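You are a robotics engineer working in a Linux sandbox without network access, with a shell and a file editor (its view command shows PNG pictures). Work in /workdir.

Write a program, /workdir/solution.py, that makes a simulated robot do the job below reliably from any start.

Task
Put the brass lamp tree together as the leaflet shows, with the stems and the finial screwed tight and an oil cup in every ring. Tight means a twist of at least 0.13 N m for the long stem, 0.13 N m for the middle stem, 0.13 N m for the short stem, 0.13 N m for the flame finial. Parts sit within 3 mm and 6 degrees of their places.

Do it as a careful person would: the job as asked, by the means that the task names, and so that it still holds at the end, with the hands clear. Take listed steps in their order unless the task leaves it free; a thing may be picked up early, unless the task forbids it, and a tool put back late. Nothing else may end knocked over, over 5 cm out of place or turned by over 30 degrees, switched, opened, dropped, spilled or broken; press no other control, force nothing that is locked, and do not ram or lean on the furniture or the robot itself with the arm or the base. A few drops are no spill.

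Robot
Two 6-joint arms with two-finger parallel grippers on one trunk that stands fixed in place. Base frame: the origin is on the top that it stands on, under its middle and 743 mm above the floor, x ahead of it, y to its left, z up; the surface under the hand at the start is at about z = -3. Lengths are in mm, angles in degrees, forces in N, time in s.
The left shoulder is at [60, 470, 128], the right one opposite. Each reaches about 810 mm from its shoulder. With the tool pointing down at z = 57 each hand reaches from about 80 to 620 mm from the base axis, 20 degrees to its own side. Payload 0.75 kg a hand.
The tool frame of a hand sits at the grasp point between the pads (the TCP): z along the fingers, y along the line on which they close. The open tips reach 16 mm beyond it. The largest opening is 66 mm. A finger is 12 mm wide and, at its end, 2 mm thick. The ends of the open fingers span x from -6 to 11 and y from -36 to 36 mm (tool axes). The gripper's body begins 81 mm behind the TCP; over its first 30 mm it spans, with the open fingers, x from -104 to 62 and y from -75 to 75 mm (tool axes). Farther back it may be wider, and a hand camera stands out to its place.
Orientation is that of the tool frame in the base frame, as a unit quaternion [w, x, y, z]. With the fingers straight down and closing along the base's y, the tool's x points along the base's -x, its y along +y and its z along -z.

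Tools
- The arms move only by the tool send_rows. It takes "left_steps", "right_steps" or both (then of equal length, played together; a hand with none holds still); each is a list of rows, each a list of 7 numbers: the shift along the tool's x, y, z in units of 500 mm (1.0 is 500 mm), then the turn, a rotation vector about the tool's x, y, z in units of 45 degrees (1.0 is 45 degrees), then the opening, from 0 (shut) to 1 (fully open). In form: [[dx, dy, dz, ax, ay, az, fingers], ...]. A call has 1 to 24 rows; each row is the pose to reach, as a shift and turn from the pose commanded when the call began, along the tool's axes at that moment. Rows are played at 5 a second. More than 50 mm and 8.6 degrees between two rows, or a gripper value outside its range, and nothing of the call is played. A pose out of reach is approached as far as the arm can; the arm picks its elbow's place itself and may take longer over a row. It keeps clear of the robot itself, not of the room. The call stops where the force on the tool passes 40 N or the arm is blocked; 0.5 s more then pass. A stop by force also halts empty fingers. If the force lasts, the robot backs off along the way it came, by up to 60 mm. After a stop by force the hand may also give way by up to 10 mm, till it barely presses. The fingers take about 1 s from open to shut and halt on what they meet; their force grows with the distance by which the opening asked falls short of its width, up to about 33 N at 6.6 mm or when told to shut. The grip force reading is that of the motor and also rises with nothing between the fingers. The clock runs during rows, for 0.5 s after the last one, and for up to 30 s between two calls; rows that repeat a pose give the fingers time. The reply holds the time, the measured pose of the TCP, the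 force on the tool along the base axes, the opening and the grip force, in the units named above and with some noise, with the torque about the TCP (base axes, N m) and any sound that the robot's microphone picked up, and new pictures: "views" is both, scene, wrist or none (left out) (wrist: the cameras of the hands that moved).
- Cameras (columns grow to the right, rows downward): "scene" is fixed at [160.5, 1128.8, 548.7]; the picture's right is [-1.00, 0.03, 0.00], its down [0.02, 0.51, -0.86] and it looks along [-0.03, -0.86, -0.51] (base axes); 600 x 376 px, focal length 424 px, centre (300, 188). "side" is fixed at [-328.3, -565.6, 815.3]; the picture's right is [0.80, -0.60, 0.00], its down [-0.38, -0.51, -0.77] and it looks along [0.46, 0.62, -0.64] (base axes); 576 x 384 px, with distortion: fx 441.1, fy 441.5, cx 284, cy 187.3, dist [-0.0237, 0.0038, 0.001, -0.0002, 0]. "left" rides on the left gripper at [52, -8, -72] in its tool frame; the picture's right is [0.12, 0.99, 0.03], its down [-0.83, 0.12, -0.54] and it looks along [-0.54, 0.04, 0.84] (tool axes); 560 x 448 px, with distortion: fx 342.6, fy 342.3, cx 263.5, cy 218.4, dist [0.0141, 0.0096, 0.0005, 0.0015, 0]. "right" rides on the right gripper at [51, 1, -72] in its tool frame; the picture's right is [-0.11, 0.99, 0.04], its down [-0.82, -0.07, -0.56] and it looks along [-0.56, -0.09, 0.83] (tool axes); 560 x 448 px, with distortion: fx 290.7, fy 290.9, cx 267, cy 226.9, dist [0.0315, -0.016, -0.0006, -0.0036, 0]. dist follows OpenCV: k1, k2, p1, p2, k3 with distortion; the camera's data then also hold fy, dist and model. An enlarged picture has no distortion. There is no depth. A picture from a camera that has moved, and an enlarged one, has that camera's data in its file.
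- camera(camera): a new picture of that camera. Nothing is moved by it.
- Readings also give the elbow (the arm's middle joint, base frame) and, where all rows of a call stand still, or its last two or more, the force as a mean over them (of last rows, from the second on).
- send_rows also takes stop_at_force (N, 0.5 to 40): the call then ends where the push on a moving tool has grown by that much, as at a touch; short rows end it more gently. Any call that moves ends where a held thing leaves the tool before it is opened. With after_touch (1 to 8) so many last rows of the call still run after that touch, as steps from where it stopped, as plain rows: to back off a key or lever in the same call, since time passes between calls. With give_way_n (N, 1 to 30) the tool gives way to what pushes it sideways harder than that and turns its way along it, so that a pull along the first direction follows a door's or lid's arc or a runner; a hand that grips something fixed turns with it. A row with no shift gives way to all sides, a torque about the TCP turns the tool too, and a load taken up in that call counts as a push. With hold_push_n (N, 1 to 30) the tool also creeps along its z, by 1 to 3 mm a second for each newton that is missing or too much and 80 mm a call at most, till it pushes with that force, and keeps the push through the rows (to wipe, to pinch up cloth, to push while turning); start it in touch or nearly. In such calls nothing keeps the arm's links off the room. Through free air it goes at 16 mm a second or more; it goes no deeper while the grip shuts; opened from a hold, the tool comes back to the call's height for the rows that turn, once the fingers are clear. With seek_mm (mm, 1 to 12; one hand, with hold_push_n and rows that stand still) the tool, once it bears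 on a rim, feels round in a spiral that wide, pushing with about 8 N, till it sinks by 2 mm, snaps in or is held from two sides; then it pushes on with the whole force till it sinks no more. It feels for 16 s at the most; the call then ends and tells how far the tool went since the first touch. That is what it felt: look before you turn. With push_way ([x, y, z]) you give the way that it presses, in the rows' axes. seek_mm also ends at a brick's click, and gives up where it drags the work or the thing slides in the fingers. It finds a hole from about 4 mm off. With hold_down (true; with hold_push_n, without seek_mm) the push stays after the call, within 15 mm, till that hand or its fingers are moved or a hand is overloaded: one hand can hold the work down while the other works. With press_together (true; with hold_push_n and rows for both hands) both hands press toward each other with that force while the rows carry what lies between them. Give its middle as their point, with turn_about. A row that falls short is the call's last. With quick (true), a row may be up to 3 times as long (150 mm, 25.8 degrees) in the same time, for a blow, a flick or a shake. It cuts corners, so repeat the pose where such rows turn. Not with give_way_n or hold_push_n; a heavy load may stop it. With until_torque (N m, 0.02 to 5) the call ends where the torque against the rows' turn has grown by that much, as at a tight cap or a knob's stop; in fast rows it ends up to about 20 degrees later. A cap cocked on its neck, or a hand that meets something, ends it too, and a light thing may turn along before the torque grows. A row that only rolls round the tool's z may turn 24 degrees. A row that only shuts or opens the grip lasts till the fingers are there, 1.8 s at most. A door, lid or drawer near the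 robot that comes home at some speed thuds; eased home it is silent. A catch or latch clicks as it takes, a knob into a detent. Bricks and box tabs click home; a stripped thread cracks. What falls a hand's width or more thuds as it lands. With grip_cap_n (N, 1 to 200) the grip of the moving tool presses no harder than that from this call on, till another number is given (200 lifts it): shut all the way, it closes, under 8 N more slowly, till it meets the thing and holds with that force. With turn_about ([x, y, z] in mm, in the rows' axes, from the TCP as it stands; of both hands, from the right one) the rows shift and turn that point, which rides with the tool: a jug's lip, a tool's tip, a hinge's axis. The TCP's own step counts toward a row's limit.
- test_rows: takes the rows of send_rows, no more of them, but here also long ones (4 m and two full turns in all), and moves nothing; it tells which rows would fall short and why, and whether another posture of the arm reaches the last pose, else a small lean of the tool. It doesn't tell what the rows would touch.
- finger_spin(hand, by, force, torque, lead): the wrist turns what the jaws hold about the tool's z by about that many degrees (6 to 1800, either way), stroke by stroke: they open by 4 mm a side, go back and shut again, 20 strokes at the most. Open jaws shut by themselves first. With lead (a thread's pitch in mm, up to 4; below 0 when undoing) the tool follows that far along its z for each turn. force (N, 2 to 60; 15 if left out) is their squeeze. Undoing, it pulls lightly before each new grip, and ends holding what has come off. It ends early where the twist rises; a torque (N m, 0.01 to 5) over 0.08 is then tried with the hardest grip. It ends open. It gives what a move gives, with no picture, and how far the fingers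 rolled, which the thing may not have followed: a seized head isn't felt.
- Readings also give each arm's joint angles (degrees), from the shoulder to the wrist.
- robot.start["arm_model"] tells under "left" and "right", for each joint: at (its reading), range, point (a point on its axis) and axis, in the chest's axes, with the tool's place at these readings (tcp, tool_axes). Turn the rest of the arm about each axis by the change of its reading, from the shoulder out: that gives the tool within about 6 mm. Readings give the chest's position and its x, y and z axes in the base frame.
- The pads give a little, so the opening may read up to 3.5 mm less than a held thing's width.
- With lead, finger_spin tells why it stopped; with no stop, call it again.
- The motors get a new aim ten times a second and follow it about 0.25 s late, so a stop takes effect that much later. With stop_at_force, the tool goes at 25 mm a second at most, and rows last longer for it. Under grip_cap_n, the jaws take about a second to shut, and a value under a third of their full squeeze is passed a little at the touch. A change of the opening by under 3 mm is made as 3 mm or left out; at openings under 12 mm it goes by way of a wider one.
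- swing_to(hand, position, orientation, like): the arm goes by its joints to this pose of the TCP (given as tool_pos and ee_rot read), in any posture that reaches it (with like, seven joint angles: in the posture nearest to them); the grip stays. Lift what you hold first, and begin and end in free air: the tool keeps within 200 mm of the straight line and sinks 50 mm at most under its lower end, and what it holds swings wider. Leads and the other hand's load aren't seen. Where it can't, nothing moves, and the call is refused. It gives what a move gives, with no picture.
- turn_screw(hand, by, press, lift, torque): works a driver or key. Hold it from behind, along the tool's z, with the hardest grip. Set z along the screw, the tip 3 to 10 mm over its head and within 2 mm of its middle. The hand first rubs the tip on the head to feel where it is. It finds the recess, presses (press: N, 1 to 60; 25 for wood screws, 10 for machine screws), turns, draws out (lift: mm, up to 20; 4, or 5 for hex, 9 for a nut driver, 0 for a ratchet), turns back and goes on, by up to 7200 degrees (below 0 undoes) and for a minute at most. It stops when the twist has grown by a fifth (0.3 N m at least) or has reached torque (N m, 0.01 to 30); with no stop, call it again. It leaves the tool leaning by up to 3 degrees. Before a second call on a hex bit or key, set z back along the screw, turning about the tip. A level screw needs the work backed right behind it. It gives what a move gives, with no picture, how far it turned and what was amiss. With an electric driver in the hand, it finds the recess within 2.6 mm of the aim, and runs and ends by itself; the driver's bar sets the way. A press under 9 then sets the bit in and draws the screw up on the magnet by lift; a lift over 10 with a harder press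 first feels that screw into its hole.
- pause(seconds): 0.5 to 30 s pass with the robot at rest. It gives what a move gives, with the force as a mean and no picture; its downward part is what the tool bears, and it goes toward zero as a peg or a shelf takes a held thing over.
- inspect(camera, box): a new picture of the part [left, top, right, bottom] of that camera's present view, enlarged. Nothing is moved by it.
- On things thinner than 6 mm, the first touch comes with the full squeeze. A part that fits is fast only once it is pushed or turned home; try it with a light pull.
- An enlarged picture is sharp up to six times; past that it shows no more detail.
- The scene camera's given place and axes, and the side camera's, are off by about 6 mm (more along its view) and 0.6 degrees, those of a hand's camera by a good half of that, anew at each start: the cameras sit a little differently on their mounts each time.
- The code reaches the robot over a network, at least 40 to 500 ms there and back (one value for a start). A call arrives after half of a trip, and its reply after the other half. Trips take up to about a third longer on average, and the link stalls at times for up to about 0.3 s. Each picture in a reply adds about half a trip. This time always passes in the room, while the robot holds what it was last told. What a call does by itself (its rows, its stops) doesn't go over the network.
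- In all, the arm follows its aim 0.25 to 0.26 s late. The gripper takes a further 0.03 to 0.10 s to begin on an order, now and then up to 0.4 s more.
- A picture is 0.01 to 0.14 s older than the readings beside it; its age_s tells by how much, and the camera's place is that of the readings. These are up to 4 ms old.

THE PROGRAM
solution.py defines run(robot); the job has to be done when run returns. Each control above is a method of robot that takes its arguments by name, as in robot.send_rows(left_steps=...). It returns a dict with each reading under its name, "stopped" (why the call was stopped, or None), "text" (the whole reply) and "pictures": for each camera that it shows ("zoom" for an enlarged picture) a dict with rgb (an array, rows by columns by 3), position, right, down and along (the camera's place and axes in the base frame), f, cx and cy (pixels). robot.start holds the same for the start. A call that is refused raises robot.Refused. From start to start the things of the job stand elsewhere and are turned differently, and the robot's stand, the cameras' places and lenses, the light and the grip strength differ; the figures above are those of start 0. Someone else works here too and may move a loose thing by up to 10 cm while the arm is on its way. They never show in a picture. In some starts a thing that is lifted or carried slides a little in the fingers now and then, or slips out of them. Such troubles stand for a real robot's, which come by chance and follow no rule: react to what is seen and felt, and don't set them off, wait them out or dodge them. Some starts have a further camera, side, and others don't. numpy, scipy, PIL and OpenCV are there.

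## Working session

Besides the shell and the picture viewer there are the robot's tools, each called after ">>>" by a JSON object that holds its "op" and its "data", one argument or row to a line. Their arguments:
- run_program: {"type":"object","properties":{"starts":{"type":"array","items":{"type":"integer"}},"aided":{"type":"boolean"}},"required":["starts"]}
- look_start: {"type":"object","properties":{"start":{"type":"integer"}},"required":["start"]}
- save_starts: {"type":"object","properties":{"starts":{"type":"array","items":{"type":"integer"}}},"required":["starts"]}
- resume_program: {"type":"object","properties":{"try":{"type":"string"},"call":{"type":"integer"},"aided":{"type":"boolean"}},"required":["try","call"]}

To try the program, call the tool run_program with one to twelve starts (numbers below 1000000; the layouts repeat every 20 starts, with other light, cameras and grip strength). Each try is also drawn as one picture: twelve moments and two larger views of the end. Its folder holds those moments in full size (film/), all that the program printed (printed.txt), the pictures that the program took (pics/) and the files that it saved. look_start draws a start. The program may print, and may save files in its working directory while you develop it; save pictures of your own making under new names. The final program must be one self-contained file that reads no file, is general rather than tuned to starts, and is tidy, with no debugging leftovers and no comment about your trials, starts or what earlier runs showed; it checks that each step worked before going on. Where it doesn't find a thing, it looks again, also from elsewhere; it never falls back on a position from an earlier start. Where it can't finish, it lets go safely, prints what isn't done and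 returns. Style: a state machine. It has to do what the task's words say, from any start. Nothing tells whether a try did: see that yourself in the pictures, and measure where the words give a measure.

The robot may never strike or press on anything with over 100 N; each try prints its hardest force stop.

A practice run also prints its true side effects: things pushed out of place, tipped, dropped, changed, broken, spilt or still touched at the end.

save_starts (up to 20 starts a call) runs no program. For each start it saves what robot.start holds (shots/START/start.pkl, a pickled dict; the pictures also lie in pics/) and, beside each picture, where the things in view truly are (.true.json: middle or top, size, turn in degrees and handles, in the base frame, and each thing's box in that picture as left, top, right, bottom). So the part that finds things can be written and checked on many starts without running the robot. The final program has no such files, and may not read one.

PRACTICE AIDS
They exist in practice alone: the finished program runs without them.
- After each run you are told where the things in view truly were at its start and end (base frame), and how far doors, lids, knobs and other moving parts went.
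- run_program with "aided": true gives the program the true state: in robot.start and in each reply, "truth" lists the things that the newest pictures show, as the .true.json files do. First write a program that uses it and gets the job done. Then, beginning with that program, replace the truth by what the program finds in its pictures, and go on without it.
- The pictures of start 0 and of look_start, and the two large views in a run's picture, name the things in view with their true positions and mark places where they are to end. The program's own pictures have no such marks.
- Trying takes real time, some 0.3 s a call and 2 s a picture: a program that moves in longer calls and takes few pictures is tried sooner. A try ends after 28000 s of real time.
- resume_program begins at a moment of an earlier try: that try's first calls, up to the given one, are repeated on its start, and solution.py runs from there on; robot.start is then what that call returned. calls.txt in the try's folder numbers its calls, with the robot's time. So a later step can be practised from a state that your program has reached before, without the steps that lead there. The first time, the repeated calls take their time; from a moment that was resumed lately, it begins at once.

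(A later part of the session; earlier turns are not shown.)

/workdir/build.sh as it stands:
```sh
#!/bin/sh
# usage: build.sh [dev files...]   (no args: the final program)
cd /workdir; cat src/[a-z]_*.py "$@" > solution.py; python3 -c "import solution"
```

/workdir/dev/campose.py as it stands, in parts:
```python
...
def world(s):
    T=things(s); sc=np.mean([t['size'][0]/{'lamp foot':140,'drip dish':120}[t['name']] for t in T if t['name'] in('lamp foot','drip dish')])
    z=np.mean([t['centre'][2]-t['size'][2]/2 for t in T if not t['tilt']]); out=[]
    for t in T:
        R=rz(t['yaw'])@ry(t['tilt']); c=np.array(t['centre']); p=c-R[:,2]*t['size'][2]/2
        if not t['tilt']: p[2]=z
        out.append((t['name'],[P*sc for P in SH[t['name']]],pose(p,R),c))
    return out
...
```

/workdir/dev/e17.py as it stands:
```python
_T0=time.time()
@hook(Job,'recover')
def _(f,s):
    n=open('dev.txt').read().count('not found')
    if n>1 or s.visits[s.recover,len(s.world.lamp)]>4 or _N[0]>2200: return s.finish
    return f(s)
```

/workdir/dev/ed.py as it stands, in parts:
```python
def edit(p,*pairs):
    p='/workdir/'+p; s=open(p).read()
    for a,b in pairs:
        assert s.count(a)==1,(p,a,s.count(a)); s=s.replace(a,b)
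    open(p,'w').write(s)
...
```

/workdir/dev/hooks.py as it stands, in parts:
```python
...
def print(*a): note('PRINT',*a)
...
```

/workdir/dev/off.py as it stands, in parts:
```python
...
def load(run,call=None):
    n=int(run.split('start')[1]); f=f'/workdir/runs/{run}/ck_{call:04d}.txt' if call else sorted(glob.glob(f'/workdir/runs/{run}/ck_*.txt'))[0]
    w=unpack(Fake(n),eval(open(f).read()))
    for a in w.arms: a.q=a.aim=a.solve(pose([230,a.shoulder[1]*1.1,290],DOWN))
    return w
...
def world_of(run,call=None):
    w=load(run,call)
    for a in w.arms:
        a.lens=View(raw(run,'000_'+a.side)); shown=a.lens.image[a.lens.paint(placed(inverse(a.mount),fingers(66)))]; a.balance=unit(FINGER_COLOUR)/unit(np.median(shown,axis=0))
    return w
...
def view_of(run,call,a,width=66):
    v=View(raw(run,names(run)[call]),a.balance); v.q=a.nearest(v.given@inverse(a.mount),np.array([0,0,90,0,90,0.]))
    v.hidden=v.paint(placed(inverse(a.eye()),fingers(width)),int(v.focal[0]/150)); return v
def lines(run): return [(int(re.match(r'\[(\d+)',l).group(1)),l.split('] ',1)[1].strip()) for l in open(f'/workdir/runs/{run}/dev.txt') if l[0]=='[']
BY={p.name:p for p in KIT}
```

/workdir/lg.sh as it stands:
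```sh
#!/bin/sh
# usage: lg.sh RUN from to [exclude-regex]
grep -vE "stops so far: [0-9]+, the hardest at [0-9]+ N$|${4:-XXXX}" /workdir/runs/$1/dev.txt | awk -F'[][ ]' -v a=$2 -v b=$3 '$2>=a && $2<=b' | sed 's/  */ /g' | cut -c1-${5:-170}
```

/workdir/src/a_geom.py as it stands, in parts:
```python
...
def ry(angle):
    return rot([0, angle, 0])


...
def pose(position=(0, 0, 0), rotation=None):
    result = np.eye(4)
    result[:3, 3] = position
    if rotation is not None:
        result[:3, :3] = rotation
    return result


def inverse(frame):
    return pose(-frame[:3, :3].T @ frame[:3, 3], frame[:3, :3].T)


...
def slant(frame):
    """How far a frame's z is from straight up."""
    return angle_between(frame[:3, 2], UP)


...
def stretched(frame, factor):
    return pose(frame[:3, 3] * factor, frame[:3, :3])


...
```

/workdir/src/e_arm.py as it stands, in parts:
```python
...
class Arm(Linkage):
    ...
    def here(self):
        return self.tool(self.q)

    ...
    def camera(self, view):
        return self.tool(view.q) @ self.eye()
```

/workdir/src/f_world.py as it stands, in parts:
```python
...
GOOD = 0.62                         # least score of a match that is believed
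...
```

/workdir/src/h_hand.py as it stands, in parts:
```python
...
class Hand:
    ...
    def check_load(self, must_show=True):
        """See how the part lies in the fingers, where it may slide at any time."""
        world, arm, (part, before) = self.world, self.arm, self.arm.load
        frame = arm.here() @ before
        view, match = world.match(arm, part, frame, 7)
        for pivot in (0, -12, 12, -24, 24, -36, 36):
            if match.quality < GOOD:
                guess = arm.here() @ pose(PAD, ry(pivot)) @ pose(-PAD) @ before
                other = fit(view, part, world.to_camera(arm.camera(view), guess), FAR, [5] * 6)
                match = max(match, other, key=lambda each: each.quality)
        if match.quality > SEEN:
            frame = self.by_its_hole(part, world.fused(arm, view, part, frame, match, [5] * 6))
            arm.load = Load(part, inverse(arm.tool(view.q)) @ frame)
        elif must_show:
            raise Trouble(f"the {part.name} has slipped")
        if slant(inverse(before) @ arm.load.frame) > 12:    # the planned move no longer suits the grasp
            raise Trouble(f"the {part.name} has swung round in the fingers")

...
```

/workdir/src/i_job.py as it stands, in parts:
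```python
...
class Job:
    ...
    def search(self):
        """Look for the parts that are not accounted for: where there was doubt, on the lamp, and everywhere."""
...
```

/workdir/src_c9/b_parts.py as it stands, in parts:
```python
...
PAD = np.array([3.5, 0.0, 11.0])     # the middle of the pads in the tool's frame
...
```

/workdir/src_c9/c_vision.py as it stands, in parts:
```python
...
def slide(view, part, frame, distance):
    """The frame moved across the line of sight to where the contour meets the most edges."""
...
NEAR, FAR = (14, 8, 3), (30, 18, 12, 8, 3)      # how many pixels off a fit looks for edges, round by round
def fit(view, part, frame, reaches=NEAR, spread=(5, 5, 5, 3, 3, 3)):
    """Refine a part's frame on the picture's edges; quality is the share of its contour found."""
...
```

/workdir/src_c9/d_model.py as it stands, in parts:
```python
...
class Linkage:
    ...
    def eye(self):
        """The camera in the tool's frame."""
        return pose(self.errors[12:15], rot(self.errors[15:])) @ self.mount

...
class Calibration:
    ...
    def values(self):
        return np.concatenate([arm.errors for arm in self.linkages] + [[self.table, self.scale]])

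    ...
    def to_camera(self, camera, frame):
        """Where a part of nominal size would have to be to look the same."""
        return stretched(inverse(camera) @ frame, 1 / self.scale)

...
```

```bash
cd /workdir && ./lg.sh 039_start186 615 800 " move " 150 | grep -E "PICK|PRINT|PRESS|identify|hunt|CHECK|HEAD| 0\.[0-5][0-9] at" | head -40; echo; ./lg.sh 039_start173 868 892 " move " 150 | head -14
```

```text
[616 t974] CHECKPOINT ON 6 large cup
[616 t974] PICK right large cup 0 [ 186.6 -501.8 76.9] cost 20.56 leans 30 30 to [293.1 -28.5 137.6] FINAL
[624 t988] match right large cup 0.38 at [ 185.2 -501.3 41. ] off [ 6.6 -1.5 3.7 -0.1 0.2 -0. ]
[624 t988] PRINT Trouble: the large cup has swung round in the fingers
[633 t1002] match right large cup 0.28 at [ 400.8 -580.3 5.3] off [16.5 -5.4 -2.1 -2.9 -0.8 -3.2]
[633 t1002] PRINT Trouble: the large cup is not where it was
[637 t1010] identify large cup 0 [ 404.2 -580.1 -64.6] 0.91 0.93
[639 t1010] PICK right large cup 0 [ 404.8 -581.2 -64.6] cost 9.21 leans 10 10 to [293.1 -28.5 137.6] FINAL
[654 t1038] PRESS large cup rise 11.3 [ 0.4 0.3 10.3] -> [ 0.3 -0.3 -0.9] F [-4.2, -7.8, -0.7]
[658 t1044] CHECKPOINT ON 7 large cup
[660 t1053] PICK left large cup 0 [371.4 478.7 58.9] cost 16.33 leans 10 10 to [171.3 -35.9 137.6] FINAL
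[681 t1090] PRESS large cup rise 11.3 [-0.4 0.5 13.5] -> [ 1. -0.2 -1.9] F [-0.3, 2.6, 3.6]
[685 t1095] CHECKPOINT ON 8 large cup
[685 t1095] PICK left large cup 0 [459.9 205.6 8.2] cost 34.65 leans 50 50 to [ 301.7 -146.3 137.6] FINAL
[697 t1117] match left large cross 0.00 at [236.5 -90.1 134.3] off [-0.3 -0.2 0. 0. 0. 0. ]
[697 t1117] PRINT Trouble: the lamp is not where it was
[713 t1141] HEADINGS 48.83 3 cups 
[713 t1141] PICK left large cup 52.59 [281.8 98.9 -22.4] cost 28.79 leans 5 48 to [ 301.9 -146.8 137.6] FINAL
[725 t1164] PRINT Trouble: the left arm was stopped: stopped in row 5 (left hand): the held thing left the tool; the commanded pose is now the measure
[736 t1179] HEADINGS 48.81 3 cups 
[740 t1191] identify finial 85.60 [584.9 -2.6 169.7] 0.27 0.38
[741 t1191] hunt large cup 0.42 near [540.1 -1.5 8.8] at [542.9 -18.1 23.6] slant 75
[742 t1191] identify small cup 0 [270.2 177.9 77.1] 0.35 0.52
[743 t1191] hunt large cup 0.57 near [270.2 178.5 8.8] at [262.3 184.4 23.9] slant 177
[747 t1206] identify large cup 180 [263.6 183.3 -15.4] 0.78 0.81
[747 t1206] PICK left large cup 180 [262.5 183.9 -15.4] cost 28.73 leans 35 50 to [260. 180. 21.6] 
[764 t1240] match left large cup 0.29 at [259.8 179.3 5.1] off [ 7.7 1.9 1.1 0.1 1.4 -0.1]
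[764 t1240] PRINT Trouble: the large cup is not where it was
[767 t1245] identify large cup 0 [273.3 177.4 53.4] 0.85 0.87
[769 t1250] PICK right large cup 0 [273.9 178.8 53.4] cost 33.29 leans 40 40 to [ 301.8 -147.2 137.6] FINAL
[795 t1297] PRESS large cup rise 11.3 [-0.2 0.1 10.6] -> [ 0.3 0.9 -1.1] F [-1.8, -1.4, 3.5]
[799 t1302] CHECKPOINT ON 9 large cup
[799 t1302] PICK right middle stem 94.70 [ 457.1 -469.9 176.3] cost 57.21 leans 43 55 to [ 420. -140. -3.4] 

[868 t1513] match left small cup 0.93 at [140.8 -18.4 37. ] off [-0.9 0.1 -0. 0.1 0.3 0. ]
[868 t1513] in hand [ 3.8 -0. 11.4] axis [ -0. 0.2 -57.3] w 34.60
[869 t1519] PRINT INJECT swing small cup -24
[870 t1519] match left small cup 0.54 at [291.9 132.9 238. ] off [ 0.9 0.3 -4.8 1.1 -4.5 -0.3]
[870 t1519] PRINT Trouble: the small cup has swung round in the fingers
[870 t1519] STATE recover
[874 t1528] match left small cup 0.62 at [438.2 199.8 42.6] off [ 0.1 -0.1 0.7 -1.6 1.5 0.5]
[874 t1528] in hand [ 2.7 0. 14.6] axis [ 39.1 -7.9 -41.1] w 34.60
[880 t1539] match left small cup 0.49 at [440. 199.1 2. ] off [-5.7 -4.6 -0.2 -2.9 3.4 0.1]
[880 t1539] PRINT Trouble: the small cup is not where it was
[880 t1539] STATE recover
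[880 t1539] STATE inspect
[883 t1543] match left small cross 0.84 at [263.2 130.5 189.9] off [ 0.8 -0.5 0.6 -0.8 -0.4 -0.9]
[884 t1543] match left large cup 0.80 at [202.2 185.9 129.3] off [-0.9 0.2 -2.4 -0.5 0.6 0. ]
```

```bash
cd /workdir && cat dev/off.py | head -60; cat > dev/zz.py <<'EOF'
import glob,re,pickle,numpy as np,collections
Q=collections.defaultdict(list); R=[]
for d in sorted(glob.glob('/workdir/runs/03[689]_start*')):
    L=[l for l in open(d+'/dev.txt') if ' move ' not in l]
    rec={r[0]:r for r in pickle.load(open(d+'/matches.pkl','rb'))}
    for i,l in enumerate(L):
        m=re.search(r'PICK \w+ ([a-z ]+) [\d.]+ .*cost (\S+) leans (\d+) (\d+)',l)
        if m: part,cost,lean=m[1],m[2],int(m[4])
        if 'in hand' in l:
            k=i-1
            while 'match' in L[k-1] and part in L[k-1] and i-k<2 and part in('large cross','small cross','drip dish','crown dish'): k-=1
            m=re.search(r'match \w+ ([a-z ]+) ([\d.]+) at',L[k])
            if m and '039' not in d: Q[m[1]].append(float(m[2]))
            for n in L[i+1:i+3]:
                m=re.search(r'^\[(\d+) .*match \w+ (\w+ cross) ([\d.]+) at',n)
                if m and 'cup' in part:
                    F=rec[int(m[1])][2]; p=F[:3,3]
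                    ax=float(re.search(r'axis \[ *(\S+)',l)[1])
                    R.append((float(m[3]),d[-12:],m[1],m[2],cost,lean,ax,np.round(p).tolist()))
for k,v in Q.items(): print(k,len(v),np.round(np.percentile(v,[0,2,10,50]),2),np.mean(np.array(v)<.8).round(2))
print(len(R))
for r in sorted(R)[:12]: print(r)
EOF
python3 dev/zz.py
```

```text
import sys,pickle,os,glob,re
sys.path.insert(0,'/workdir')
from solution import *
import solution as S
S.note=lambda *a:None
class Fake:
    def __init__(s,n): s.start=pickle.load(open(f'/workdir/shots/{n%20}/start.pkl','rb')); s.s0=s.start
    def pause(s,**k): return s.s0
    def camera(s,camera): return s.s0
def load(run,call=None):
    n=int(run.split('start')[1]); f=f'/workdir/runs/{run}/ck_{call:04d}.txt' if call else sorted(glob.glob(f'/workdir/runs/{run}/ck_*.txt'))[0]
    w=unpack(Fake(n),eval(open(f).read()))
    for a in w.arms: a.q=a.aim=a.solve(pose([230,a.shoulder[1]*1.1,290],DOWN))
    return w
from builtins import print
import json
from PIL import Image
def raw(run,name):
    f=glob.glob(f'/workdir/runs/{run}/pics/{name}.json')[0]; p=json.load(open(f)); p['rgb']=np.array(Image.open(f[:-4]+'png').convert('RGB')); return p
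def world_of(run,call=None):
    w=load(run,call)
    for a in w.arms:
        a.lens=View(raw(run,'000_'+a.side)); shown=a.lens.image[a.lens.paint(placed(inverse(a.mount),fingers(66)))]; a.balance=unit(FINGER_COLOUR)/unit(np.median(shown,axis=0))
    return w
import functools
@functools.cache
def names(run):
    P=sorted((os.path.basename(f)[:-5] for f in glob.glob(f'/workdir/runs/{run}/pics/*.json') if '/000_' not in f),key=lambda n:int(n.split('_')[0]))
    return dict(zip([int(l.split()[0]) for l in open(f'/workdir/runs/{run}/calls.txt') if 'camera' in l or 'inspect' in l],P))
def view_of(run,call,a,width=66):
    v=View(raw(run,names(run)[call]),a.balance); v.q=a.nearest(v.given@inverse(a.mount),np.array([0,0,90,0,90,0.]))
    v.hidden=v.paint(placed(inverse(a.eye()),fingers(width)),int(v.focal[0]/150)); return v
def lines(run): return [(int(re.match(r'\[(\d+)',l).group(1)),l.split('] ',1)[1].strip()) for l in open(f'/workdir/runs/{run}/dev.txt') if l[0]=='[']
BY={p.name:p for p in KIT}
small cross 56 [0.68 0.7  0.74 0.81] 0.34
drip dish 62 [0.76 0.8  0.83 0.91] 0.02
collar 47 [0.35 0.75 0.88 0.95] 0.04
long stem 112 [0.76 0.79 0.83 0.89] 0.03
large cross 60 [0.67 0.69 0.75 0.83] 0.25
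large cup 217 [0.39 0.71 0.78 0.92] 0.14
middle stem 111 [0.58 0.73 0.78 0.86] 0.15
small cup 215 [0.66 0.69 0.75 0.89] 0.23
short stem 112 [0.65 0.71 0.74 0.83] 0.35
crown dish 65 [0.68 0.74 0.79 0.9 ] 0.14
finial 105 [0.84 0.86 0.92 0.98] 0.0
305
(0.0, '039_start186', '697', 'large cross', '34.65', 50, -44.1, [-11.0, -86.0, 50.0])
(0.14, '036_start145', '761', 'small cross', '13.15', 10, -10.1, [4.0, -32.0, 175.0])
(0.47, '038_start162', '450', 'large cross', '6.70', 0, 0.2, [14.0, -0.0, 191.0])
(0.62, '039_start174', '567', 'large cross', '22.27', 53, 44.6, [78.0, 78.0, 142.0])
(0.65, '038_start165', '951', 'small cross', '33.32', 58, -48.5, [-61.0, -71.0, 125.0])
(0.66, '036_start150', '907', 'small cross', '27.95', 40, -37.3, [-11.0, -68.0, 182.0])
(0.66, '039_start172', '929', 'small cross', '28.84', 48, -42.9, [-49.0, -72.0, 114.0])
(0.68, '036_start145', '895', 'small cross', '35.92', 50, -44.0, [-73.0, -61.0, 90.0])
(0.68, '036_start156', '910', 'small cross', '36.74', 50, -43.9, [-60.0, -76.0, 121.0])
(0.68, '038_start168', '894', 'small cross', '27.24', 40, -36.9, [41.0, -83.0, 115.0])
(0.68, '039_start178', '781', 'small cross', '29.65', 40, -37.4, [-67.0, -58.0, 166.0])
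(0.69, '036_start148', '944', 'small cross', '19.95', 30, -28.3, [-56.0, -61.0, 153.0])
```

```bash
cd /workdir && ./build.sh dev/hooks.py dev/e17.py && cat > dev/zz.py <<'EOF'
from off import *
import time
rg=np.random.default_rng(int(sys.argv[1])); out=[]; t0=time.time()
runs=[os.path.basename(d) for d in sorted(glob.glob('/workdir/runs/038_start*'))][int(sys.argv[1])::2]
for run in runs:
    w=world_of(run); L=[l for l in lines(run) if not l[1].startswith('move')]
    rec={r[0]:r for r in pickle.load(open(f'/workdir/runs/{run}/matches.pkl','rb'))}
    for i,(n,l) in enumerate(L):
        if not l.startswith('in hand'): continue
        k=i-1
        if rec[L[k][0]][5]!=7: k-=1
        N,name,belief,found,q,dist,hid=rec[L[k][0]]
        if q<0.62: continue
        a=w.arms['right' in L[k][1]]; part=BY[name]; v=view_of(run,N,a,float(l.split()[-1])); eye=a.eye()
        true=eye@stretched(belief,w.scale)
        for inj in (0,rg.choice([-36,-24,-17,17,24,36])):
            before=pose(PAD,ry(inj))@pose(-PAD)@true
            cam=lambda f:stretched(inverse(eye)@f,1/w.scale)
            ms=[fit(v,part,slide(v,part,cam(before),7))]+[fit(v,part,cam(pose(PAD,ry(p))@pose(-PAD)@before),FAR,[5]*6) for p in (0,-12,12,-24,24,-36,36)]
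            out.append((run,N,name,int(inj),[(m.quality,slant(inverse(found)@m.frame)) for m in ms]))
pickle.dump(out,open(f'/tmp/sw{sys.argv[1]}.pkl','wb')); print(len(out),time.time()-t0)
EOF
cd dev; (timeout 560 python3 zz.py 0 & timeout 560 python3 zz.py 1; wait) 2>&1 | tail -5
```

```text
566 323.58930253982544
602 330.90985226631165
```

```bash
cd /workdir && cat > dev/zy.py <<'EOF'
import pickle,collections,numpy as np
D=pickle.load(open('/tmp/sw0.pkl','rb'))+pickle.load(open('/tmp/sw1.pkl','rb'))
def policy(ms,thr,margin):
    best=ms[0]
    for m in ms[1:]:
        if best[0]<thr and m[0]>best[0]+margin: best=m
    return best
for thr,margin in ((.62,0),(.72,0),(.8,0),(.8,.04),(.85,.04),(.9,.04),(1.1,.04),(1.1,.08)):
    line=f'{thr} {margin}'
    for zero in (True,False):
        R=[(d[2],policy(d[4],thr,margin)) for d in D if (d[3]==0)==zero]
        wrong=collections.Counter(n for n,(q,e) in R if q>.5 and e>(4 if zero else 8))
        line+=f' | n {len(R)} lost {sum(q<=.5 for n,(q,e) in R)} wrong {sum(wrong.values())} {dict(wrong.most_common(4))}'
    print(line)
EOF
python3 dev/zy.py
```

```text
0.62 0 | n 584 lost 0 wrong 0 {} | n 584 lost 0 wrong 94 {'large cup': 29, 'small cup': 29, 'short stem': 17, 'finial': 10}
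0.72 0 | n 584 lost 0 wrong 2 {'large cross': 2} | n 584 lost 0 wrong 41 {'large cup': 13, 'small cup': 10, 'finial': 10, 'short stem': 6}
0.8 0 | n 584 lost 0 wrong 2 {'large cross': 2} | n 584 lost 0 wrong 26 {'finial': 9, 'small cup': 7, 'large cup': 5, 'short stem': 3}
0.8 0.04 | n 584 lost 0 wrong 2 {'large cross': 2} | n 584 lost 0 wrong 26 {'finial': 9, 'small cup': 7, 'large cup': 5, 'short stem': 3}
0.85 0.04 | n 584 lost 0 wrong 2 {'large cross': 2} | n 584 lost 0 wrong 18 {'finial': 8, 'small cup': 5, 'large cup': 3, 'large cross': 1}
0.9 0.04 | n 584 lost 0 wrong 2 {'large cross': 2} | n 584 lost 0 wrong 16 {'finial': 7, 'small cup': 4, 'large cup': 3, 'large cross': 1}
1.1 0.04 | n 584 lost 0 wrong 4 {'large cross': 2, 'finial': 1, 'large cup': 1} | n 584 lost 0 wrong 15 {'finial': 6, 'small cup': 4, 'large cup': 3, 'large cross': 1}
1.1 0.08 | n 584 lost 0 wrong 2 {'large cross': 2} | n 584 lost 0 wrong 14 {'finial': 6, 'small cup': 3, 'short stem': 2, 'large cup': 2}
```

```bash
cd /workdir && cat > dev/zy.py <<'EOF'
import pickle,collections,numpy as np
D=pickle.load(open('/tmp/sw0.pkl','rb'))+pickle.load(open('/tmp/sw1.pkl','rb'))
def policy(ms,thr,margin):
    if ms[0][0]>=thr: return ms[0]
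    o=max(ms[1:])
    return o if o[0]>ms[0][0]+margin else ms[0]
for thr,margin in ((.85,.05),(.9,.05),(.9,.08),(.9,.1),(.9,.12)):
    line=f'{thr} {margin}'
    for zero in (True,False):
        R=[(d[2],policy(d[4],thr,margin)) for d in D if (d[3]==0)==zero]
        wrong=collections.Counter(n for n,(q,e) in R if q>.5 and e>(2 if zero else 8))
        line+=f' | wrong {sum(wrong.values())} {dict(wrong.most_common(4))}'
    print(line)
for d in D:
    q,e=policy(d[4],.9,.05)
    if e>(2 if d[3]==0 else 8): print(d[0][4:],*d[1:4],' '.join('%.2f/%.0f'%m for m in d[4]))
EOF
python3 dev/zy.py
```

```text
0.85 0.05 | wrong 4 {'large cross': 3, 'small cup': 1} | wrong 10 {'finial': 4, 'large cup': 3, 'large cross': 1, 'small cup': 1}
0.9 0.05 | wrong 4 {'large cross': 3, 'small cup': 1} | wrong 9 {'finial': 4, 'large cup': 2, 'large cross': 1, 'small cup': 1}
0.9 0.08 | wrong 4 {'large cross': 3, 'small cup': 1} | wrong 10 {'finial': 4, 'short stem': 2, 'large cup': 2, 'large cross': 1}
0.9 0.1 | wrong 2 {'large cross': 2} | wrong 10 {'finial': 4, 'short stem': 2, 'large cup': 2, 'large cross': 1}
0.9 0.12 | wrong 0 {} | wrong 13 {'finial': 5, 'short stem': 3, 'small cup': 2, 'large cup': 2}
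start162 417 large cross 0 0.66/1 0.75/9 0.73/6 0.71/6 0.66/1 0.24/14 0.18/36 0.21/47
start162 417 large cross -17 0.25/10 0.69/10 0.20/31 0.74/9 0.17/43 0.73/9 0.24/52 0.71/9
start162 420 large cross 0 0.71/0 0.77/10 0.77/6 0.81/5 0.71/0 0.27/20 0.16/38 0.26/36
start162 934 small cup 17 0.85/18 0.85/18 0.84/0 0.71/23 0.85/2 0.74/27 0.67/11 0.58/41
start164 516 large cup -17 0.94/15 0.93/14 0.92/16 0.96/1 0.89/17 0.97/0 0.59/36 0.66/15
start164 880 short stem 17 0.95/25 0.47/16 0.94/0 0.28/32 0.94/0 0.58/33 0.91/0 0.37/53
start163 1118 finial 36 0.41/34 0.41/27 0.97/20 0.34/41 0.97/7 0.32/42 0.97/0 0.21/70
start165 947 small cup 0 0.67/0 0.67/0 0.76/2 0.70/0 0.75/3 0.41/34 0.18/38 0.42/34
start167 1138 finial 17 0.98/17 0.98/17 0.98/6 0.97/22 0.95/0 0.48/38 0.41/15 0.37/40
start169 386 large cross 0 0.70/1 0.75/1 0.80/0 0.73/2 0.81/4 0.75/0 0.29/32 0.00/33
start177 517 large cup 24 0.70/14 0.89/6 0.80/10 0.55/19 0.89/2 0.61/28 0.95/9 0.22/57
start177 1297 finial 17 0.95/16 0.96/13 0.95/4 0.85/18 0.93/5 0.36/31 0.43/20 0.21/44
start177 1299 finial 36 0.35/31 0.46/23 1.00/16 0.27/37 1.00/11 0.00/57 1.00/2 0.18/67
```

```bash
cd /workdir && cat > dev/zz.py <<'EOF'
from ed import edit
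edit('src/h_hand.py',
('''        for pivot in (0, -12, 12, -24, 24, -36, 36):
            if match.quality < GOOD:
                guess = arm.here() @ pose(PAD, ry(pivot)) @ pose(-PAD) @ before
                other = fit(view, part, world.to_camera(arm.camera(view), guess), FAR, [5] * 6)
                match = max(match, other, key=lambda each: each.quality)
''',
'''        swung = [arm.here() @ pose(PAD, ry(angle)) @ pose(-PAD) @ before for angle in range(-36, 37, 12)]
        others = [fit(view, part, world.to_camera(arm.camera(view), guess), FAR, [5] * 6) for guess in swung]
        match = max(match, *others, key=lambda each: each.quality + 0.12 * (each is match))
'''))
EOF
(cd dev && python3 zz.py); grep -n -A16 "def check_load" src/h_hand.py; ./lg.sh 039_start174 589 603 "XX" 170 | tail -12; echo; ./lg.sh 039_start185 995 1001 "XX" 170 | tail -7; echo; ./lg.sh 039_start197 1005 1022 "XX" 150
```

```text
117:    def check_load(self, must_show=True):
118-        """See how the part lies in the fingers, where it may slide at any time."""
119-        world, arm, (part, before) = self.world, self.arm, self.arm.load
120-        frame = arm.here() @ before
121-        view, match = world.match(arm, part, frame, 7)
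122-        swung = [arm.here() @ pose(PAD, ry(angle)) @ pose(-PAD) @ before for angle in range(-36, 37, 12)]
123-        others = [fit(view, part, world.to_camera(arm.camera(view), guess), FAR, [5] * 6) for guess in swung]
124-        match = max(match, *others, key=lambda each: each.quality + 0.12 * (each is match))
125-        if match.quality > SEEN:
126-            frame = self.by_its_hole(part, world.fused(arm, view, part, frame, match, [5] * 6))
127-            arm.load = Load(part, inverse(arm.tool(view.q)) @ frame)
128-        elif must_show:
129-            raise Trouble(f"the {part.name} has slipped")
130-        if slant(inverse(before) @ arm.load.frame) > 12:    # the planned move no longer suits the grasp
131-            raise Trouble(f"the {part.name} has swung round in the fingers")
132-
133-    # Taking and putting down
[596 t941] identify middle stem 94.70 [ -87.3 -166.8 268.7] 0.05 0.15
[597 t941] identify middle stem 94.70 [ -5.4 -345.6 -4.9] 0.82 0.86
[597 t941] PICK right middle stem 94.70 [ -6.4 -344.6 -6. ] cost 102.97 leans 40 40 to [ 260. -180. 18.1] 
[598 t955] move r 1 [ -43.3 -340.7 62.2] err [-0.1 0.1 0.3] dq [ 0.06 -0.01 -0.04 -0.04 0.07 0.17] F [-2.0, 0.4, 3.3] w 66.00
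[599 t955] match right middle stem 0.91 at [ -6.4 -344.6 18.1] off [-1. -0.7 -0.4 -0. -0.1 0.1]
[600 t957] TEXT send_rows right hand out of reach, approached as far as the arm can: row 4 (row 4: the arm would meet the robot's body; short by 4.0 mm and 0.0 degrees)
[600 t957] move r 3 [ -22.3 -343.7 35.9] err [-13.6 1.4 15. ] dq [ 1.35 -0.85 -3.32 1.17 4.28 -0.46] F [-2.0, -1.0, 4.1] w 43.90
[601 t958] TEXT send_rows right hand out of reach, approached as far as the arm can: row 2 (row 2: the arm would meet the robot's body; short by 5.0 mm and 0.0 degrees)
[601 t958] move r 2 [ -22.3 -343.7 35.9] err [-13.6 1.4 14.9] dq [ 1.35 -0.84 -3.31 1.17 4.26 -0.45] F [-2.5, -0.3, 3.8] w 43.90
[601 t958] PRINT Trouble: something is in the way of the right hand
[601 t958] STATE recover
[603 t962] move r 4 [ -67.9 -338.9 89.1] err [ 1.4 1.4 -1. ] dq [-0.33 -0.16 0.31 -0.27 -0.5 -0.18] F [1.9, -0.3, -4.8] w 59.80

[998 t1822] match right small cup 0.94 at [-39.3 -75.7 0.2] off [ 0.1 0. -0.3 0.5 0.4 -0. ]
[999 t1824] TEXT send_rows right hand out of reach, approached as far as the arm can: row 3 (row 3: the arm would meet the robot's body; short by 7.0 mm and 1.0 degrees)
[999 t1824] move r 2 [-44.1 -78.4 29.8] err [-2.6 -0.2 15.9] dq [ 0.5 -1.56 -1.1 0. 2.59 0. ] F [-3.6, 6.7, -0.2] w 52.10
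[1000 t1825] TEXT send_rows right hand out of reach, approached as far as the arm can: row 2 (row 2: the arm would meet the robot's body; short by 6.0 mm and 0.0 degrees)
[1000 t1825] move r 2 [-44.1 -78.4 29.8] err [-2.6 -0.2 15.9] dq [ 0.5 -1.56 -1.1 0. 2.59 0. ] F [-3.9, 6.3, -0.2] w 52.10
[1000 t1825] PRINT Trouble: something is in the way of the right hand
[1000 t1825] STATE recover

[1005 t1580] move l 1 [345.4 534.3 11.7] err [ 1.2 -0.7 -0.1] dq [ 0.01 0.02 -0.11 0.02 -0.23 0.3 ] F [1.0, -2.1, -1.1] w 39.70
[1006 t1582] move l 1 [345.4 534.3 11.8] err [-0.4 -0.7 -0.8] dq [ 0.04 -0.04 0.06 -0.27 -0.32 0.67] F [1.0, -1.4, -4.0] w 39.70
[1007 t1583] move l 1 [345.3 534.3 11.8] err [0.1 0.3 0.2] dq [ 0.03 -0.03 0.07 0.25 -0.02 -0.63] F [1.0, -1.8, -3.4] w 39.70
[1009 t1587] move l 4 [346.2 535.3 57.5] err [-0.8 2.3 0. ] dq [ 0.42 -0.05 0.09 0.11 -0.02 0.2 ] F [-1.0, 0.6, -8.4] w 24.70
[1010 t1587] match left short stem 0.77 at [355.2 564.4 52.7] off [ 0.6 0.1 0.6 0.1 -0. -0.2]
[1010 t1587] in hand [ 2.7 -0.1 11.2] axis [-47.8 0.6 -31.5] w 24.70
[1012 t1595] move l 1 [358.7 552.3 60.4] err [-0.2 -1.3 -0.4] dq [-0.26 0.09 -0. -0.11 0.07 0.03] F [-5.7, 3.4, 1.7] w 24.70
[1013 t1595] match left short stem 0.75 at [359.8 558.7 31.7] off [ 0.3 -0.1 0.1 -0.2 0.1 0. ]
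[1013 t1595] in hand [ 2.7 -0. 11.1] axis [-48. 0.7 -31.3] w 24.70
[1014 t1597] move l 3 [358.7 552.3 27.4] err [2.9 0.2 6.1] dq [-0.02 -0.73 -0.38 0.15 0.68 -0. ] F [-1.3, -3.2, 11.8] w 21.30
[1015 t1599] move l 2 [358.7 552.3 18.4] err [ 3.4 0.8 12.5] dq [-0.28 -1.44 -0.3 0.46 1.84 0.1 ] F [-10.4, -5.2, 34.5] w 21.30
[1017 t1603] move l 4 [354.8 511.1 57. ] err [-1. 1. -3.6] dq [ 0.3 0.38 0.12 -0.21 -0.55 0.43] F [-1.2, 1.4, -5.9] w 37.20
[1019 t1605] match left short stem 0.81 at [364. 561.5 -7.8] off [-0.4 -0.8 0.6 1.3 -0.3 0. ]
[1019 t1605] PICK left short stem 0 [363.6 560.7 80.1] cost 6.69 leans 0 0 to [237.2 121.2 176. ] FINAL
[1020 t1610] move l 2 [363.6 560.7 83.2] err [-0.7 -0.4 -0.2] dq [-0.1 -0.34 0.47 0.11 -0.5 -0.22] F [1.0, -0.6, -4.0] w 65.90
[1021 t1610] match left short stem 0.86 at [363.6 560.7 -7.8] off [-0.2 -0.5 -0.3 -0.1 -0.1 0. ]
[1022 t1612] move l 3 [363.6 560.3 49.1] err [0.3 0.2 0.6] dq [ 0.11 -0. -0.14 -0.19 0.16 0.02] F [1.5, -0.3, 4.7] w 38.00
```

```bash
cd /workdir && cat src/c_vision.py src/d_model.py
```

```text
# --------------------------------------------------------------------------------------
# Pictures: brass blobs, and the fit of a part's outline and rims to the edges in a picture
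# --------------------------------------------------------------------------------------

BRASS = 0.2     # least redness of brass; the table and the robot have less
TABLE = 0.05    # least greenness of the table
FINGER_COLOUR = np.array([1.0, 0.99, 0.88])


def grown(mask, margin):
    return cv2.dilate(np.uint8(mask), np.ones((2 * margin + 1,) * 2, np.uint8)) > 0


def patches(mask, least):
    """Masks of the connected patches, holes filled, the largest first."""
    borders = cv2.findContours(np.uint8(mask), cv2.RETR_EXTERNAL, cv2.CHAIN_APPROX_SIMPLE)[0]
    borders = sorted((b for b in borders if cv2.contourArea(b) > least), key=cv2.contourArea)
    return [cv2.drawContours(np.zeros(mask.shape, np.uint8), [b], 0, 1, -1) > 0 for b in reversed(borders)]


def halves(patch):
    """A patch taken as two things side by side: its thickest piece, and the largest piece of the rest."""
    depth = cv2.distanceTransform(np.uint8(patch), cv2.DIST_L2, 5)
    for core in patches(depth > 0.7 * depth.max(), 0)[:1]:
        beyond = cv2.distanceTransform(np.uint8(~core), cv2.DIST_L2, 5) - 0.7 * depth.max()
        for rest in patches(patch & (beyond > 5), 0.08 * patch.sum())[:1]:
            return [patch & ~rest, rest]
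    return []


class View:
    """One picture and its lens. Points are in the camera's frame."""

    def __init__(self, picture, balance=1.0):
        self.focal = np.array([picture["f"], picture.get("fy", picture["f"])])
        self.centre = np.array([picture["cx"], picture["cy"]]) - 0.5
        self.distortion = np.array(picture.get("dist", np.zeros(5)), float)
        axes = np.column_stack([picture["right"], picture["down"], picture["along"]])
        self.given = pose(picture["position"], Rotation.from_matrix(axes).as_matrix())
        self.image = cv2.GaussianBlur(np.float32(picture["rgb"] * balance), (0, 0), 0.9)
        red, green, blue = cv2.split(self.image)
        self.brass = (red - blue > BRASS * (red + blue + 12)) | ((red > 200) & (red > 0.93 * green))
        self.bare = cv2.blur((green - red) / (green + red + 12), (3, 3)) > TABLE
        self.size = np.array(red.shape[::-1])
        self.hidden = np.zeros(red.shape, bool)

    def project(self, points):
        x, y = (points[:, :2] / np.maximum(points[:, 2:], 5.0)).T
        k1, k2, p1, p2, k3 = self.distortion
        r = np.minimum(x * x + y * y, 2.0)
        gain = 1 + r * (k1 + r * (k2 + r * k3))
        return self.centre + self.focal * np.column_stack([
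            x * gain + 2 * p1 * x * y + p2 * (r + 2 * x * x),
            y * gain + 2 * p2 * x * y + p1 * (r + 2 * y * y)])

    def rays(self, pixels):
        flat = (np.asarray(pixels, float).reshape(-1, 1, 2) - self.centre) / self.focal
        flat = cv2.undistortPoints(flat, np.eye(3), self.distortion).reshape(-1, 2)
        return np.column_stack([flat, np.ones(len(flat))])

    def shows(self, pixels, border=3):
        inside = ((pixels > border) & (pixels < self.size - 1 - border)).all(axis=1)
        columns, rows = np.clip(np.rint(pixels), 0, self.size - 1).astype(int).T
        return inside & ~self.hidden[rows, columns]

    def paint(self, pieces, margin=0):
        """Mask of the pixels that these convex pieces cover."""
        mask = np.zeros(self.hidden.shape, np.uint8)
        for piece in pieces:
            if piece[:, 2].max() > 10:
                hull = cv2.convexHull(np.rint(self.project(piece) * 8).astype(np.int32))
                cv2.fillConvexPoly(mask, hull, 1, shift=3)
        return grown(mask, margin)

    def blobs(self, least):
        """The patches of brass."""
        brass = cv2.morphologyEx(np.uint8(self.brass & ~self.hidden), cv2.MORPH_CLOSE, np.ones((3, 3), np.uint8))
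        return patches(brass, least)

    def edges(self, pixels, normals, outline, reach):
        """All edges that cross the normals: whose normal, how far along it, and how clear."""
        steps = np.arange(-reach - 3, reach + 3.1, 0.5)
        grid = (pixels[:, None] + steps[:, None] * normals[:, None]).astype(np.float32)
        along = (normals[:, None, ::-1] * [1.5, -1.5]).astype(np.float32)
        one, two = (cv2.remap(self.image, grid + side, None, cv2.INTER_LINEAR,
                              borderMode=cv2.BORDER_REPLICATE) for side in (along, -along))
        colours = (one + two) / 2
        level = colours.mean(axis=2)[:, 5:-5] + 25
        slope = norm(colours[:, 6:-4] - colours[:, 4:-6], axis=2)
        skew = norm(one - two, axis=2)[:, 6:-6] / 3
        before, here, after = slope[:, :-2], slope[:, 1:-1], slope[:, 2:]
        contrast = here / level[:, 1:-1]
        peaks = np.nonzero((here >= before) & (here > after) & (contrast > 0.03) & (here > 2 * skew))
        redness = (colours[..., 0] - colours[..., 2]) / (colours[..., 0] + colours[..., 2] + 12)
        leaves_brass = np.clip(np.minimum(redness[:, :-12], 1.5 * BRASS) - redness[:, 12:], 0, 0.25)
        strengths = (contrast / (contrast + 0.08) + 3 * outline[:, None] * leaves_brass)[peaks]
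        fine = 0.25 * (before - after)[peaks] / (before - 2 * here + after)[peaks]
        return peaks[0], steps[6:-6][peaks[1]] + fine, strengths


def contour(view, part, frame, count=300):
    """What shows of a part's outline and rims: points, pixels, normals and rim numbers (0: outline)."""
    eye = inverse(frame)[2, 3]
    shapes = (part.pieces + [rim for rim in part.rims if rim[0, 2] < eye]
              + [rim for rim in part.lower_rims if rim[0, 2] > eye])
    points = apply(frame, np.vstack(shapes))
    pixels = view.project(points)
    first = np.cumsum([0] + [len(shape) for shape in shapes])
    hulls = [a + cv2.convexHull(pixels[a:b].astype(np.float32), returnPoints=False)[:, 0]
             for a, b in zip(first, first[1:])]
    start, end = np.concatenate(hulls), np.concatenate([np.roll(hull, -1) for hull in hulls])
    bounds = np.cumsum([0] + [len(hull) for hull in hulls])
    sides = bounds[:len(part.pieces) + 1]
    way = pixels[end] - pixels[start]
    length = norm(way, axis=1) + 1e-9
    normals = way[:, ::-1] * [1, -1] / length[:, None]
    run = np.concatenate([[0], np.cumsum(length)])
    spacing = max(3.0, run[-1] / (2 * count))
    marks = np.arange(0.01, run[-1], spacing)
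    side = np.searchsorted(run, marks) - 1
    share = ((marks - run[side]) / length[side])[:, None]
    samples = points[start[side]] * (1 - share) + points[end[side]] * share
    spots = view.project(samples)
    walls = slice(0, sides[-1])
    beyond = (spots + 0.4 * normals[side]) @ normals[walls].T - (normals * pixels[start]).sum(1)[walls]
    covered = np.maximum.reduceat(beyond, sides[:-1], axis=1) < 0.1
    rim = np.searchsorted(bounds[len(part.pieces):], side, side="right")
    bottoms, tops = np.array([(piece[:, 2].min(), piece[:, 2].max()) for piece in part.pieces]).T
    heights = ((samples - frame[:3, 3]) @ frame[:3, 2])[:, None]
    in_front = np.where(heights < eye, tops > heights + 0.5, bottoms < heights - 0.5)
    keep = ~(covered & ((rim == 0)[:, None] | in_front)).any(axis=1) & view.shows(spots)
    return samples[keep], spots[keep], normals[side][keep], rim[keep]


def slide(view, part, frame, distance):
    """The frame moved across the line of sight to where the contour meets the most edges."""
    _, pixels, normals, _ = contour(view, part, frame, count=200)
    reach = distance * view.focal[0] / frame[2, 3]
    step = max(1.0, reach / 22)
    small = cv2.resize(view.image, None, fx=1 / step, fy=1 / step, interpolation=cv2.INTER_AREA)
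    small = np.log(cv2.GaussianBlur(small, (0, 0), 0.6) + 25)
    slope = cv2.Sobel(small, -1, 1, 0) + 1j * cv2.Sobel(small, -1, 0, 1)
    grain = (slope ** 2).sum(axis=2)
    span = int(reach / step) + 1
    grain = np.pad(grain / (np.abs(grain) + 0.25), span + 1)
    columns, rows = np.rint((pixels + 0.5) / step + 0.5).astype(int).T
    score = np.zeros((2 * span + 1,) * 2)
    for row, column, turn in zip(rows, columns, (normals @ [1, -1j]) ** 2):
        score += (grain[row:row + 2 * span + 1, column:column + 2 * span + 1] * turn).real
    shifts = np.stack(np.meshgrid(*[np.arange(-span, span + 1)] * 2), axis=2).reshape(-1, 2)
    best = np.argmax(score.ravel() * (1 - 0.15 * (shifts ** 2).sum(axis=1) / span ** 2))
    return shifted(frame, [*(shifts[best] * step * frame[2, 3] / view.focal), 0])


Match = collections.namedtuple("Match", "frame information quality")
NEAR, FAR = (14, 8, 3), (30, 18, 12, 8, 3)      # how many pixels off a fit looks for edges, round by round


def fit(view, part, frame, reaches=NEAR, spread=(5, 5, 5, 3, 3, 3)):
    """Refine a part's frame on the picture's edges; quality is the share of its contour found."""
    prior = np.diag(1 / np.square(spread, dtype=float))
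    dice = np.random.default_rng(0)
    moved = np.zeros(6)
    for reach in reaches:
        points, pixels, normals, rim = contour(view, part, frame)
        rows, offsets, strengths = view.edges(pixels, normals, rim == 0, reach) if len(points) else ((),) * 3
        if len(rows) < 20:
            return Match(frame, prior, 0.0)
        push = np.column_stack([normals, -(normals * points[:, :2]).sum(axis=1) / points[:, 2]])
        push *= view.focal[0] / points[:, 2:]
        slopes = np.hstack([push, np.radians(np.cross(points - frame[:3, 3], push))])[rows]
        shares = np.bincount(rim)[rim] ** -0.5
        shares /= shares.sum()
        votes, width = 100 * strengths * shares[rows], 0.9 + reach / 12
        picks = dice.choice(len(rows), (800, 6), p=votes / votes.sum())
        drawn = slopes[picks].transpose(0, 2, 1)
        changes = np.linalg.solve(drawn @ slopes[picks] + prior,
                                  drawn @ offsets[picks][..., None] - (prior @ moved)[:, None])[..., 0]
        changes[0] = 0
        scores = np.exp(-((changes @ slopes.T - offsets) / width).clip(-4, 4) ** 2 / 2) @ votes
        change = changes[np.argmax(scores - (changes + moved) ** 2 @ prior.diagonal() / 2)]
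        for _ in range(5):
            weights = votes * np.exp(-((offsets - slopes @ change) / width) ** 2 / 2) / width ** 2
            information = slopes.T @ (slopes * weights[:, None])
            change = np.linalg.solve(information + prior, slopes.T @ (weights * offsets) - prior @ moved)
        frame, moved = nudged(frame, change), moved + change
    found = np.unique(rows[np.abs(offsets - slopes @ change) < 1.3])
    return Match(frame, information, float(shares[found].sum()))


# --------------------------------------------------------------------------------------
# The arms' geometry, and the errors in it that the pictures reveal
# --------------------------------------------------------------------------------------

LINKS = np.array([[0, 0, 0], [0, 0, 0], [59.5, 0, 299.95], [299.95, 0, 0], [0, 0, 0], [0, 0, 0]])
AXES = np.array([[0, 0, 1], [0, 1, 0], [0, 1, 0], [1, 0, 0], [0, 1, 0], [1, 0, 0]], float)
ZERO = np.array([0, 0, 90, 0, 0, 0])
HAND_LENGTH = 199.63
LIMITS = np.array([[-175, -104, 2, -175, -105, -175], [175, 70, 178, 175, 126, 175]], float)
MASSES = (1.0, 1.0, 0.8)    # at the elbow, at the wrist and half way along the hand

# How large the errors may be: joint offsets, give under load, shift and turn of the camera.
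ERROR_SPREAD = np.array([1.5, 1, 1, 5, 2, 2.5, 1e-3, .2, .2, .7, .7, 1e-3, .4, .4, .5, .3, .3, .3])


class Linkage:
    """One arm. Joint angles q are those of the motors; the links truly stand a little off."""

    def __init__(self, side, start):
        self.side = side
        self.signs = np.array([-1, 1, 1, -1, 1, -1]) if side == "left" else np.ones(6)
        self.shoulder = np.array([60.0, -470.0 * self.signs[0], 128.0])
        self.errors = np.zeros(len(ERROR_SPREAD))
        self.lens = View(start["pictures"][side])
        self.given_mount = inverse(self.read_tool(start)) @ self.lens.given
        self.mount, self.mount_quality = self.given_mount, 0.6
        self.width = start[side + "_grip_width"]
        self.check_mount(self.lens)
        shown = self.lens.image[self.lens.paint(placed(inverse(self.mount), fingers(self.width)))]
        self.balance = unit(FINGER_COLOUR) / unit(np.median(shown, axis=0))     # undoes the colour cast

    def check_mount(self, view):
        """Find where the camera truly sits from how the fingertips look in its picture."""
        tool, opening = inverse(self.given_mount), self.width
        tips = list(itertools.product((-14, 20), (-opening / 2 - 12, opening / 2 + 12), (-10, 30)))
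        view.hidden = ~view.paint([apply(tool, tips)])
        match = fit(view, Part("fingers", fingers(opening), [], 0), tool, (30, 12, 5, 3), (3, 3, 4, .2, .2, .2))
        if match.quality > self.mount_quality:
            self.mount, self.mount_quality = inverse(match.frame), match.quality

    def read_tool(self, reply):
        w, x, y, z = reply[self.side + "_ee_rot"]
        return pose(reply[self.side + "_tool_pos"], Rotation.from_quat([x, y, z, w]).as_matrix())

    def read_joints(self, reply):
        rough = np.delete(reply[self.side + "_joint angles"], 2) * self.signs
        return self.nearest(self.read_tool(reply), rough)

    def links(self, angles):
        """The frames of the six links and of the tool."""
        frames = [pose(self.shoulder)]
        for link, axis, angle in zip(LINKS, AXES, angles - ZERO):
            frames.append(frames[-1] @ pose(link, rot(axis * angle)))
        return np.array(frames[1:] + [frames[-1] @ pose([HAND_LENGTH, 0, 0], ry(90))])

    def pivots(self, frames):
        """A point on each joint's axis, and the axes."""
        return frames[:6, :3, 3], np.einsum("nij,nj->ni", frames[:6, :3, :3], AXES)

    def loads(self, q):
        """The moment of the arm's weight about each joint, in arbitrary units."""
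        frames = self.links(q)
        origins, axes = self.pivots(frames)
        centres = np.array([origins[2], origins[3], (origins[3] + frames[6, :3, 3]) / 2])
        beyond = np.array(MASSES) * (np.arange(6)[:, None] < [2, 3, 6])
        lever = (beyond[..., None] * (centres - origins[:, None])).sum(axis=1)
        return (lever[:, 0] * axes[:, 1] - lever[:, 1] * axes[:, 0]) / 540

    def bent(self, q):
        return q + self.errors[:6] + self.errors[6:12] * self.loads(q)

    def tool(self, q):
        return self.links(self.bent(q))[6]

    def eye(self):
        """The camera in the tool's frame."""
        return pose(self.errors[12:15], rot(self.errors[15:])) @ self.mount

    def postures(self, tool):
        """Angles of the ideal links that give this tool pose: one set for each bend of the wrist."""
        wrist = tool[:3, 3] - HAND_LENGTH * tool[:3, 2] - self.shoulder
        upper, fore, span = norm(LINKS[2]), norm(LINKS[3]), norm(wrist)
        if not 50 < span < upper + fore:
            return []
        crank = heading(LINKS[2, [2, 0]])
        rise = np.degrees(np.arccos((upper ** 2 + span ** 2 - fore ** 2) / (2 * upper * span)))
        bend = np.degrees(np.arccos((upper ** 2 + fore ** 2 - span ** 2) / (2 * upper * fore)))
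        arm = [heading(wrist), angle_between(wrist, UP) - rise - crank, 180 - bend + crank]
        rest = (rz(arm[0]) @ ry(arm[1] + arm[2] - 90)).T @ tool[:3, :3] @ ry(-90)
        return [np.array(arm + [heading([-way * rest[2, 0], way * rest[1, 0]]),
                                way * angle_between(rest[:, 0], AXES[3]),
                                heading(way * rest[0, [2, 1]])]) for way in (1, -1)]

    def nearest(self, tool, like):
        return min(self.postures(tool), key=lambda q: norm(q - like), default=like)

    def unbent(self, angles):
        q = angles - self.errors[:6]
        return q + angles - self.bent(q)


class Thing:
    """A loose part. On the table, place holds its x, y and heading; on anything else, perch is its frame."""

    def __init__(self, part, tilt, place, perch=None):
        self.part, self.tilt, self.place, self.perch = part, tilt, np.array(place, float), perch
        self.score = 1.0


def thing_at(part, frame, perched=False):
    """The thing that lies in this frame; on the table it settles into the nearest way of resting."""
    tilt = min(part.tilts, key=lambda angle: abs(angle - slant(frame)))
    if perched and not part.rings:
        tilt = slant(frame) if len(part.tilts) > 1 and 15 < slant(frame) < 165 else tilt
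        frame = pose(frame[:3, 3], rz(heading(frame[:3, 2])) @ ry(slant(frame)))
    yaw = heading(frame[:3, 2] if tilt % 180 else frame[:3, 0])
    return Thing(part, tilt, [*frame[:2, 3], yaw], frame.copy() if perched else None)


Sighting = collections.namedtuple("Sighting", "linkage q loads thing frame information")


def mismatch(part, expected, seen):
    """Shift and turn from one frame to another; a round part's spin does not count."""
    if part.rings:
        turn = rotvec(seen[:3, :3] @ expected[:3, :3].T)
    else:
        turn = np.degrees(np.cross(expected[:3, 2], seen[:3, 2]))
    return np.concatenate([seen[:3, 3] - expected[:3, 3], turn])


def trust(match):
    """The weight of a match, allowing for what the edges themselves cannot tell."""
    sight = match.frame[:3, 3]
    doubt = np.diag([0.1 + 0.001 * norm(sight)] * 3 + [0.25] * 3) ** 2
    doubt[:3, :3] += np.outer(sight, sight) * 0.003 ** 2
    return np.linalg.inv(doubt + np.linalg.inv(match.information / 3 + np.eye(6) * 1e-4))


class Calibration:
    """Adjusts the arms' errors, the table's height, the kit's size and the things' places."""

    def __init__(self, linkages):
        self.linkages = linkages
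        self.table, self.scale = -4.0, 0.96
        self.sightings = []
        self.start = self.values()
        self.spread = np.concatenate([ERROR_SPREAD, ERROR_SPREAD, [6.0, 0.06]])

    def values(self):
        return np.concatenate([arm.errors for arm in self.linkages] + [[self.table, self.scale]])

    def frame_of(self, thing):
        if thing.perch is not None:
            return thing.perch
        x, y, yaw = thing.place
        turn = rz(yaw) @ ry(thing.tilt)
        return pose([x, y, self.table - self.scale * (thing.part.points @ turn[2]).min()], turn)

    def to_camera(self, camera, frame):
        """Where a part of nominal size would have to be to look the same."""
        return stretched(inverse(camera) @ frame, 1 / self.scale)

    def add(self, linkage, q, thing, match):
        self.sightings.append(Sighting(linkage, q, linkage.loads(q), thing, match.frame, trust(match)))

    def linearise(self, sighting):
        """What is left unexplained of a sighting, and its slopes by the values and the place."""
        arm, thing = sighting.linkage, sighting.thing
        frames = arm.links(sighting.q + arm.errors[:6] + arm.errors[6:12] * sighting.loads)
        camera, frame = frames[6] @ arm.eye(), self.frame_of(thing)
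        expected, back = self.to_camera(camera, frame), camera[:3, :3].T
        origins, axes = arm.pivots(frames)
        origins, axes = np.vstack([origins, [frames[6, :3, 3]] * 3]), np.vstack([axes, frames[6, :3, :3].T])
        turns = -np.vstack([back @ np.radians(np.cross(axes, frame[:3, 3] - origins)).T / self.scale,
                            back @ axes.T])
        shift = np.eye(6, 3) @ back / self.scale
        own = np.hstack([turns[:, :6], turns[:, :6] * sighting.loads, -shift @ axes[6:].T, turns[:, 6:]])
        by_scale = shift @ (camera[:3, 3] - [*thing.place[:2], self.table]) / self.scale
        by_values = np.column_stack([own * (arm is other) for other in self.linkages] + [shift[:, 2], by_scale])
        by_yaw = mismatch(thing.part, expected, nudged(expected, np.concatenate([[0, 0, 0], back[:, 2]])))
        return mismatch(thing.part, expected, sighting.frame), by_values, np.column_stack([shift[:, :2], by_yaw])

    def adjust(self, widths=(40, 6, 4)):
        things = list(dict.fromkeys(sighting.thing for sighting in self.sightings))
        size = len(self.spread)
        for width in widths:
            normal = np.diag(np.concatenate([self.spread ** -2, np.full(3 * len(things), 1e-4)]))
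            pull = np.concatenate([(self.start - self.values()) / self.spread ** 2, np.zeros(3 * len(things))])
            for sighting in self.sightings:
                left, by_values, by_place = self.linearise(sighting)
                slopes = np.hstack([by_values, by_place])
                weight = sighting.information / (1 + left @ sighting.information @ left / width ** 2)
                used = np.r_[:size, size + 3 * things.index(sighting.thing) + np.arange(3)]
                normal[np.ix_(used, used)] += slopes.T @ weight @ slopes
                pull[used] += slopes.T @ weight @ left
            change = np.linalg.solve(normal, pull)
            for arm, step in zip(self.linkages, change[:size - 2].reshape(2, -1)):
                arm.errors += step
            self.table, self.scale = self.table + change[size - 2], self.scale + change[size - 1]
            for thing, step in zip(things, change[size:].reshape(-1, 3)):
                thing.place += step
```

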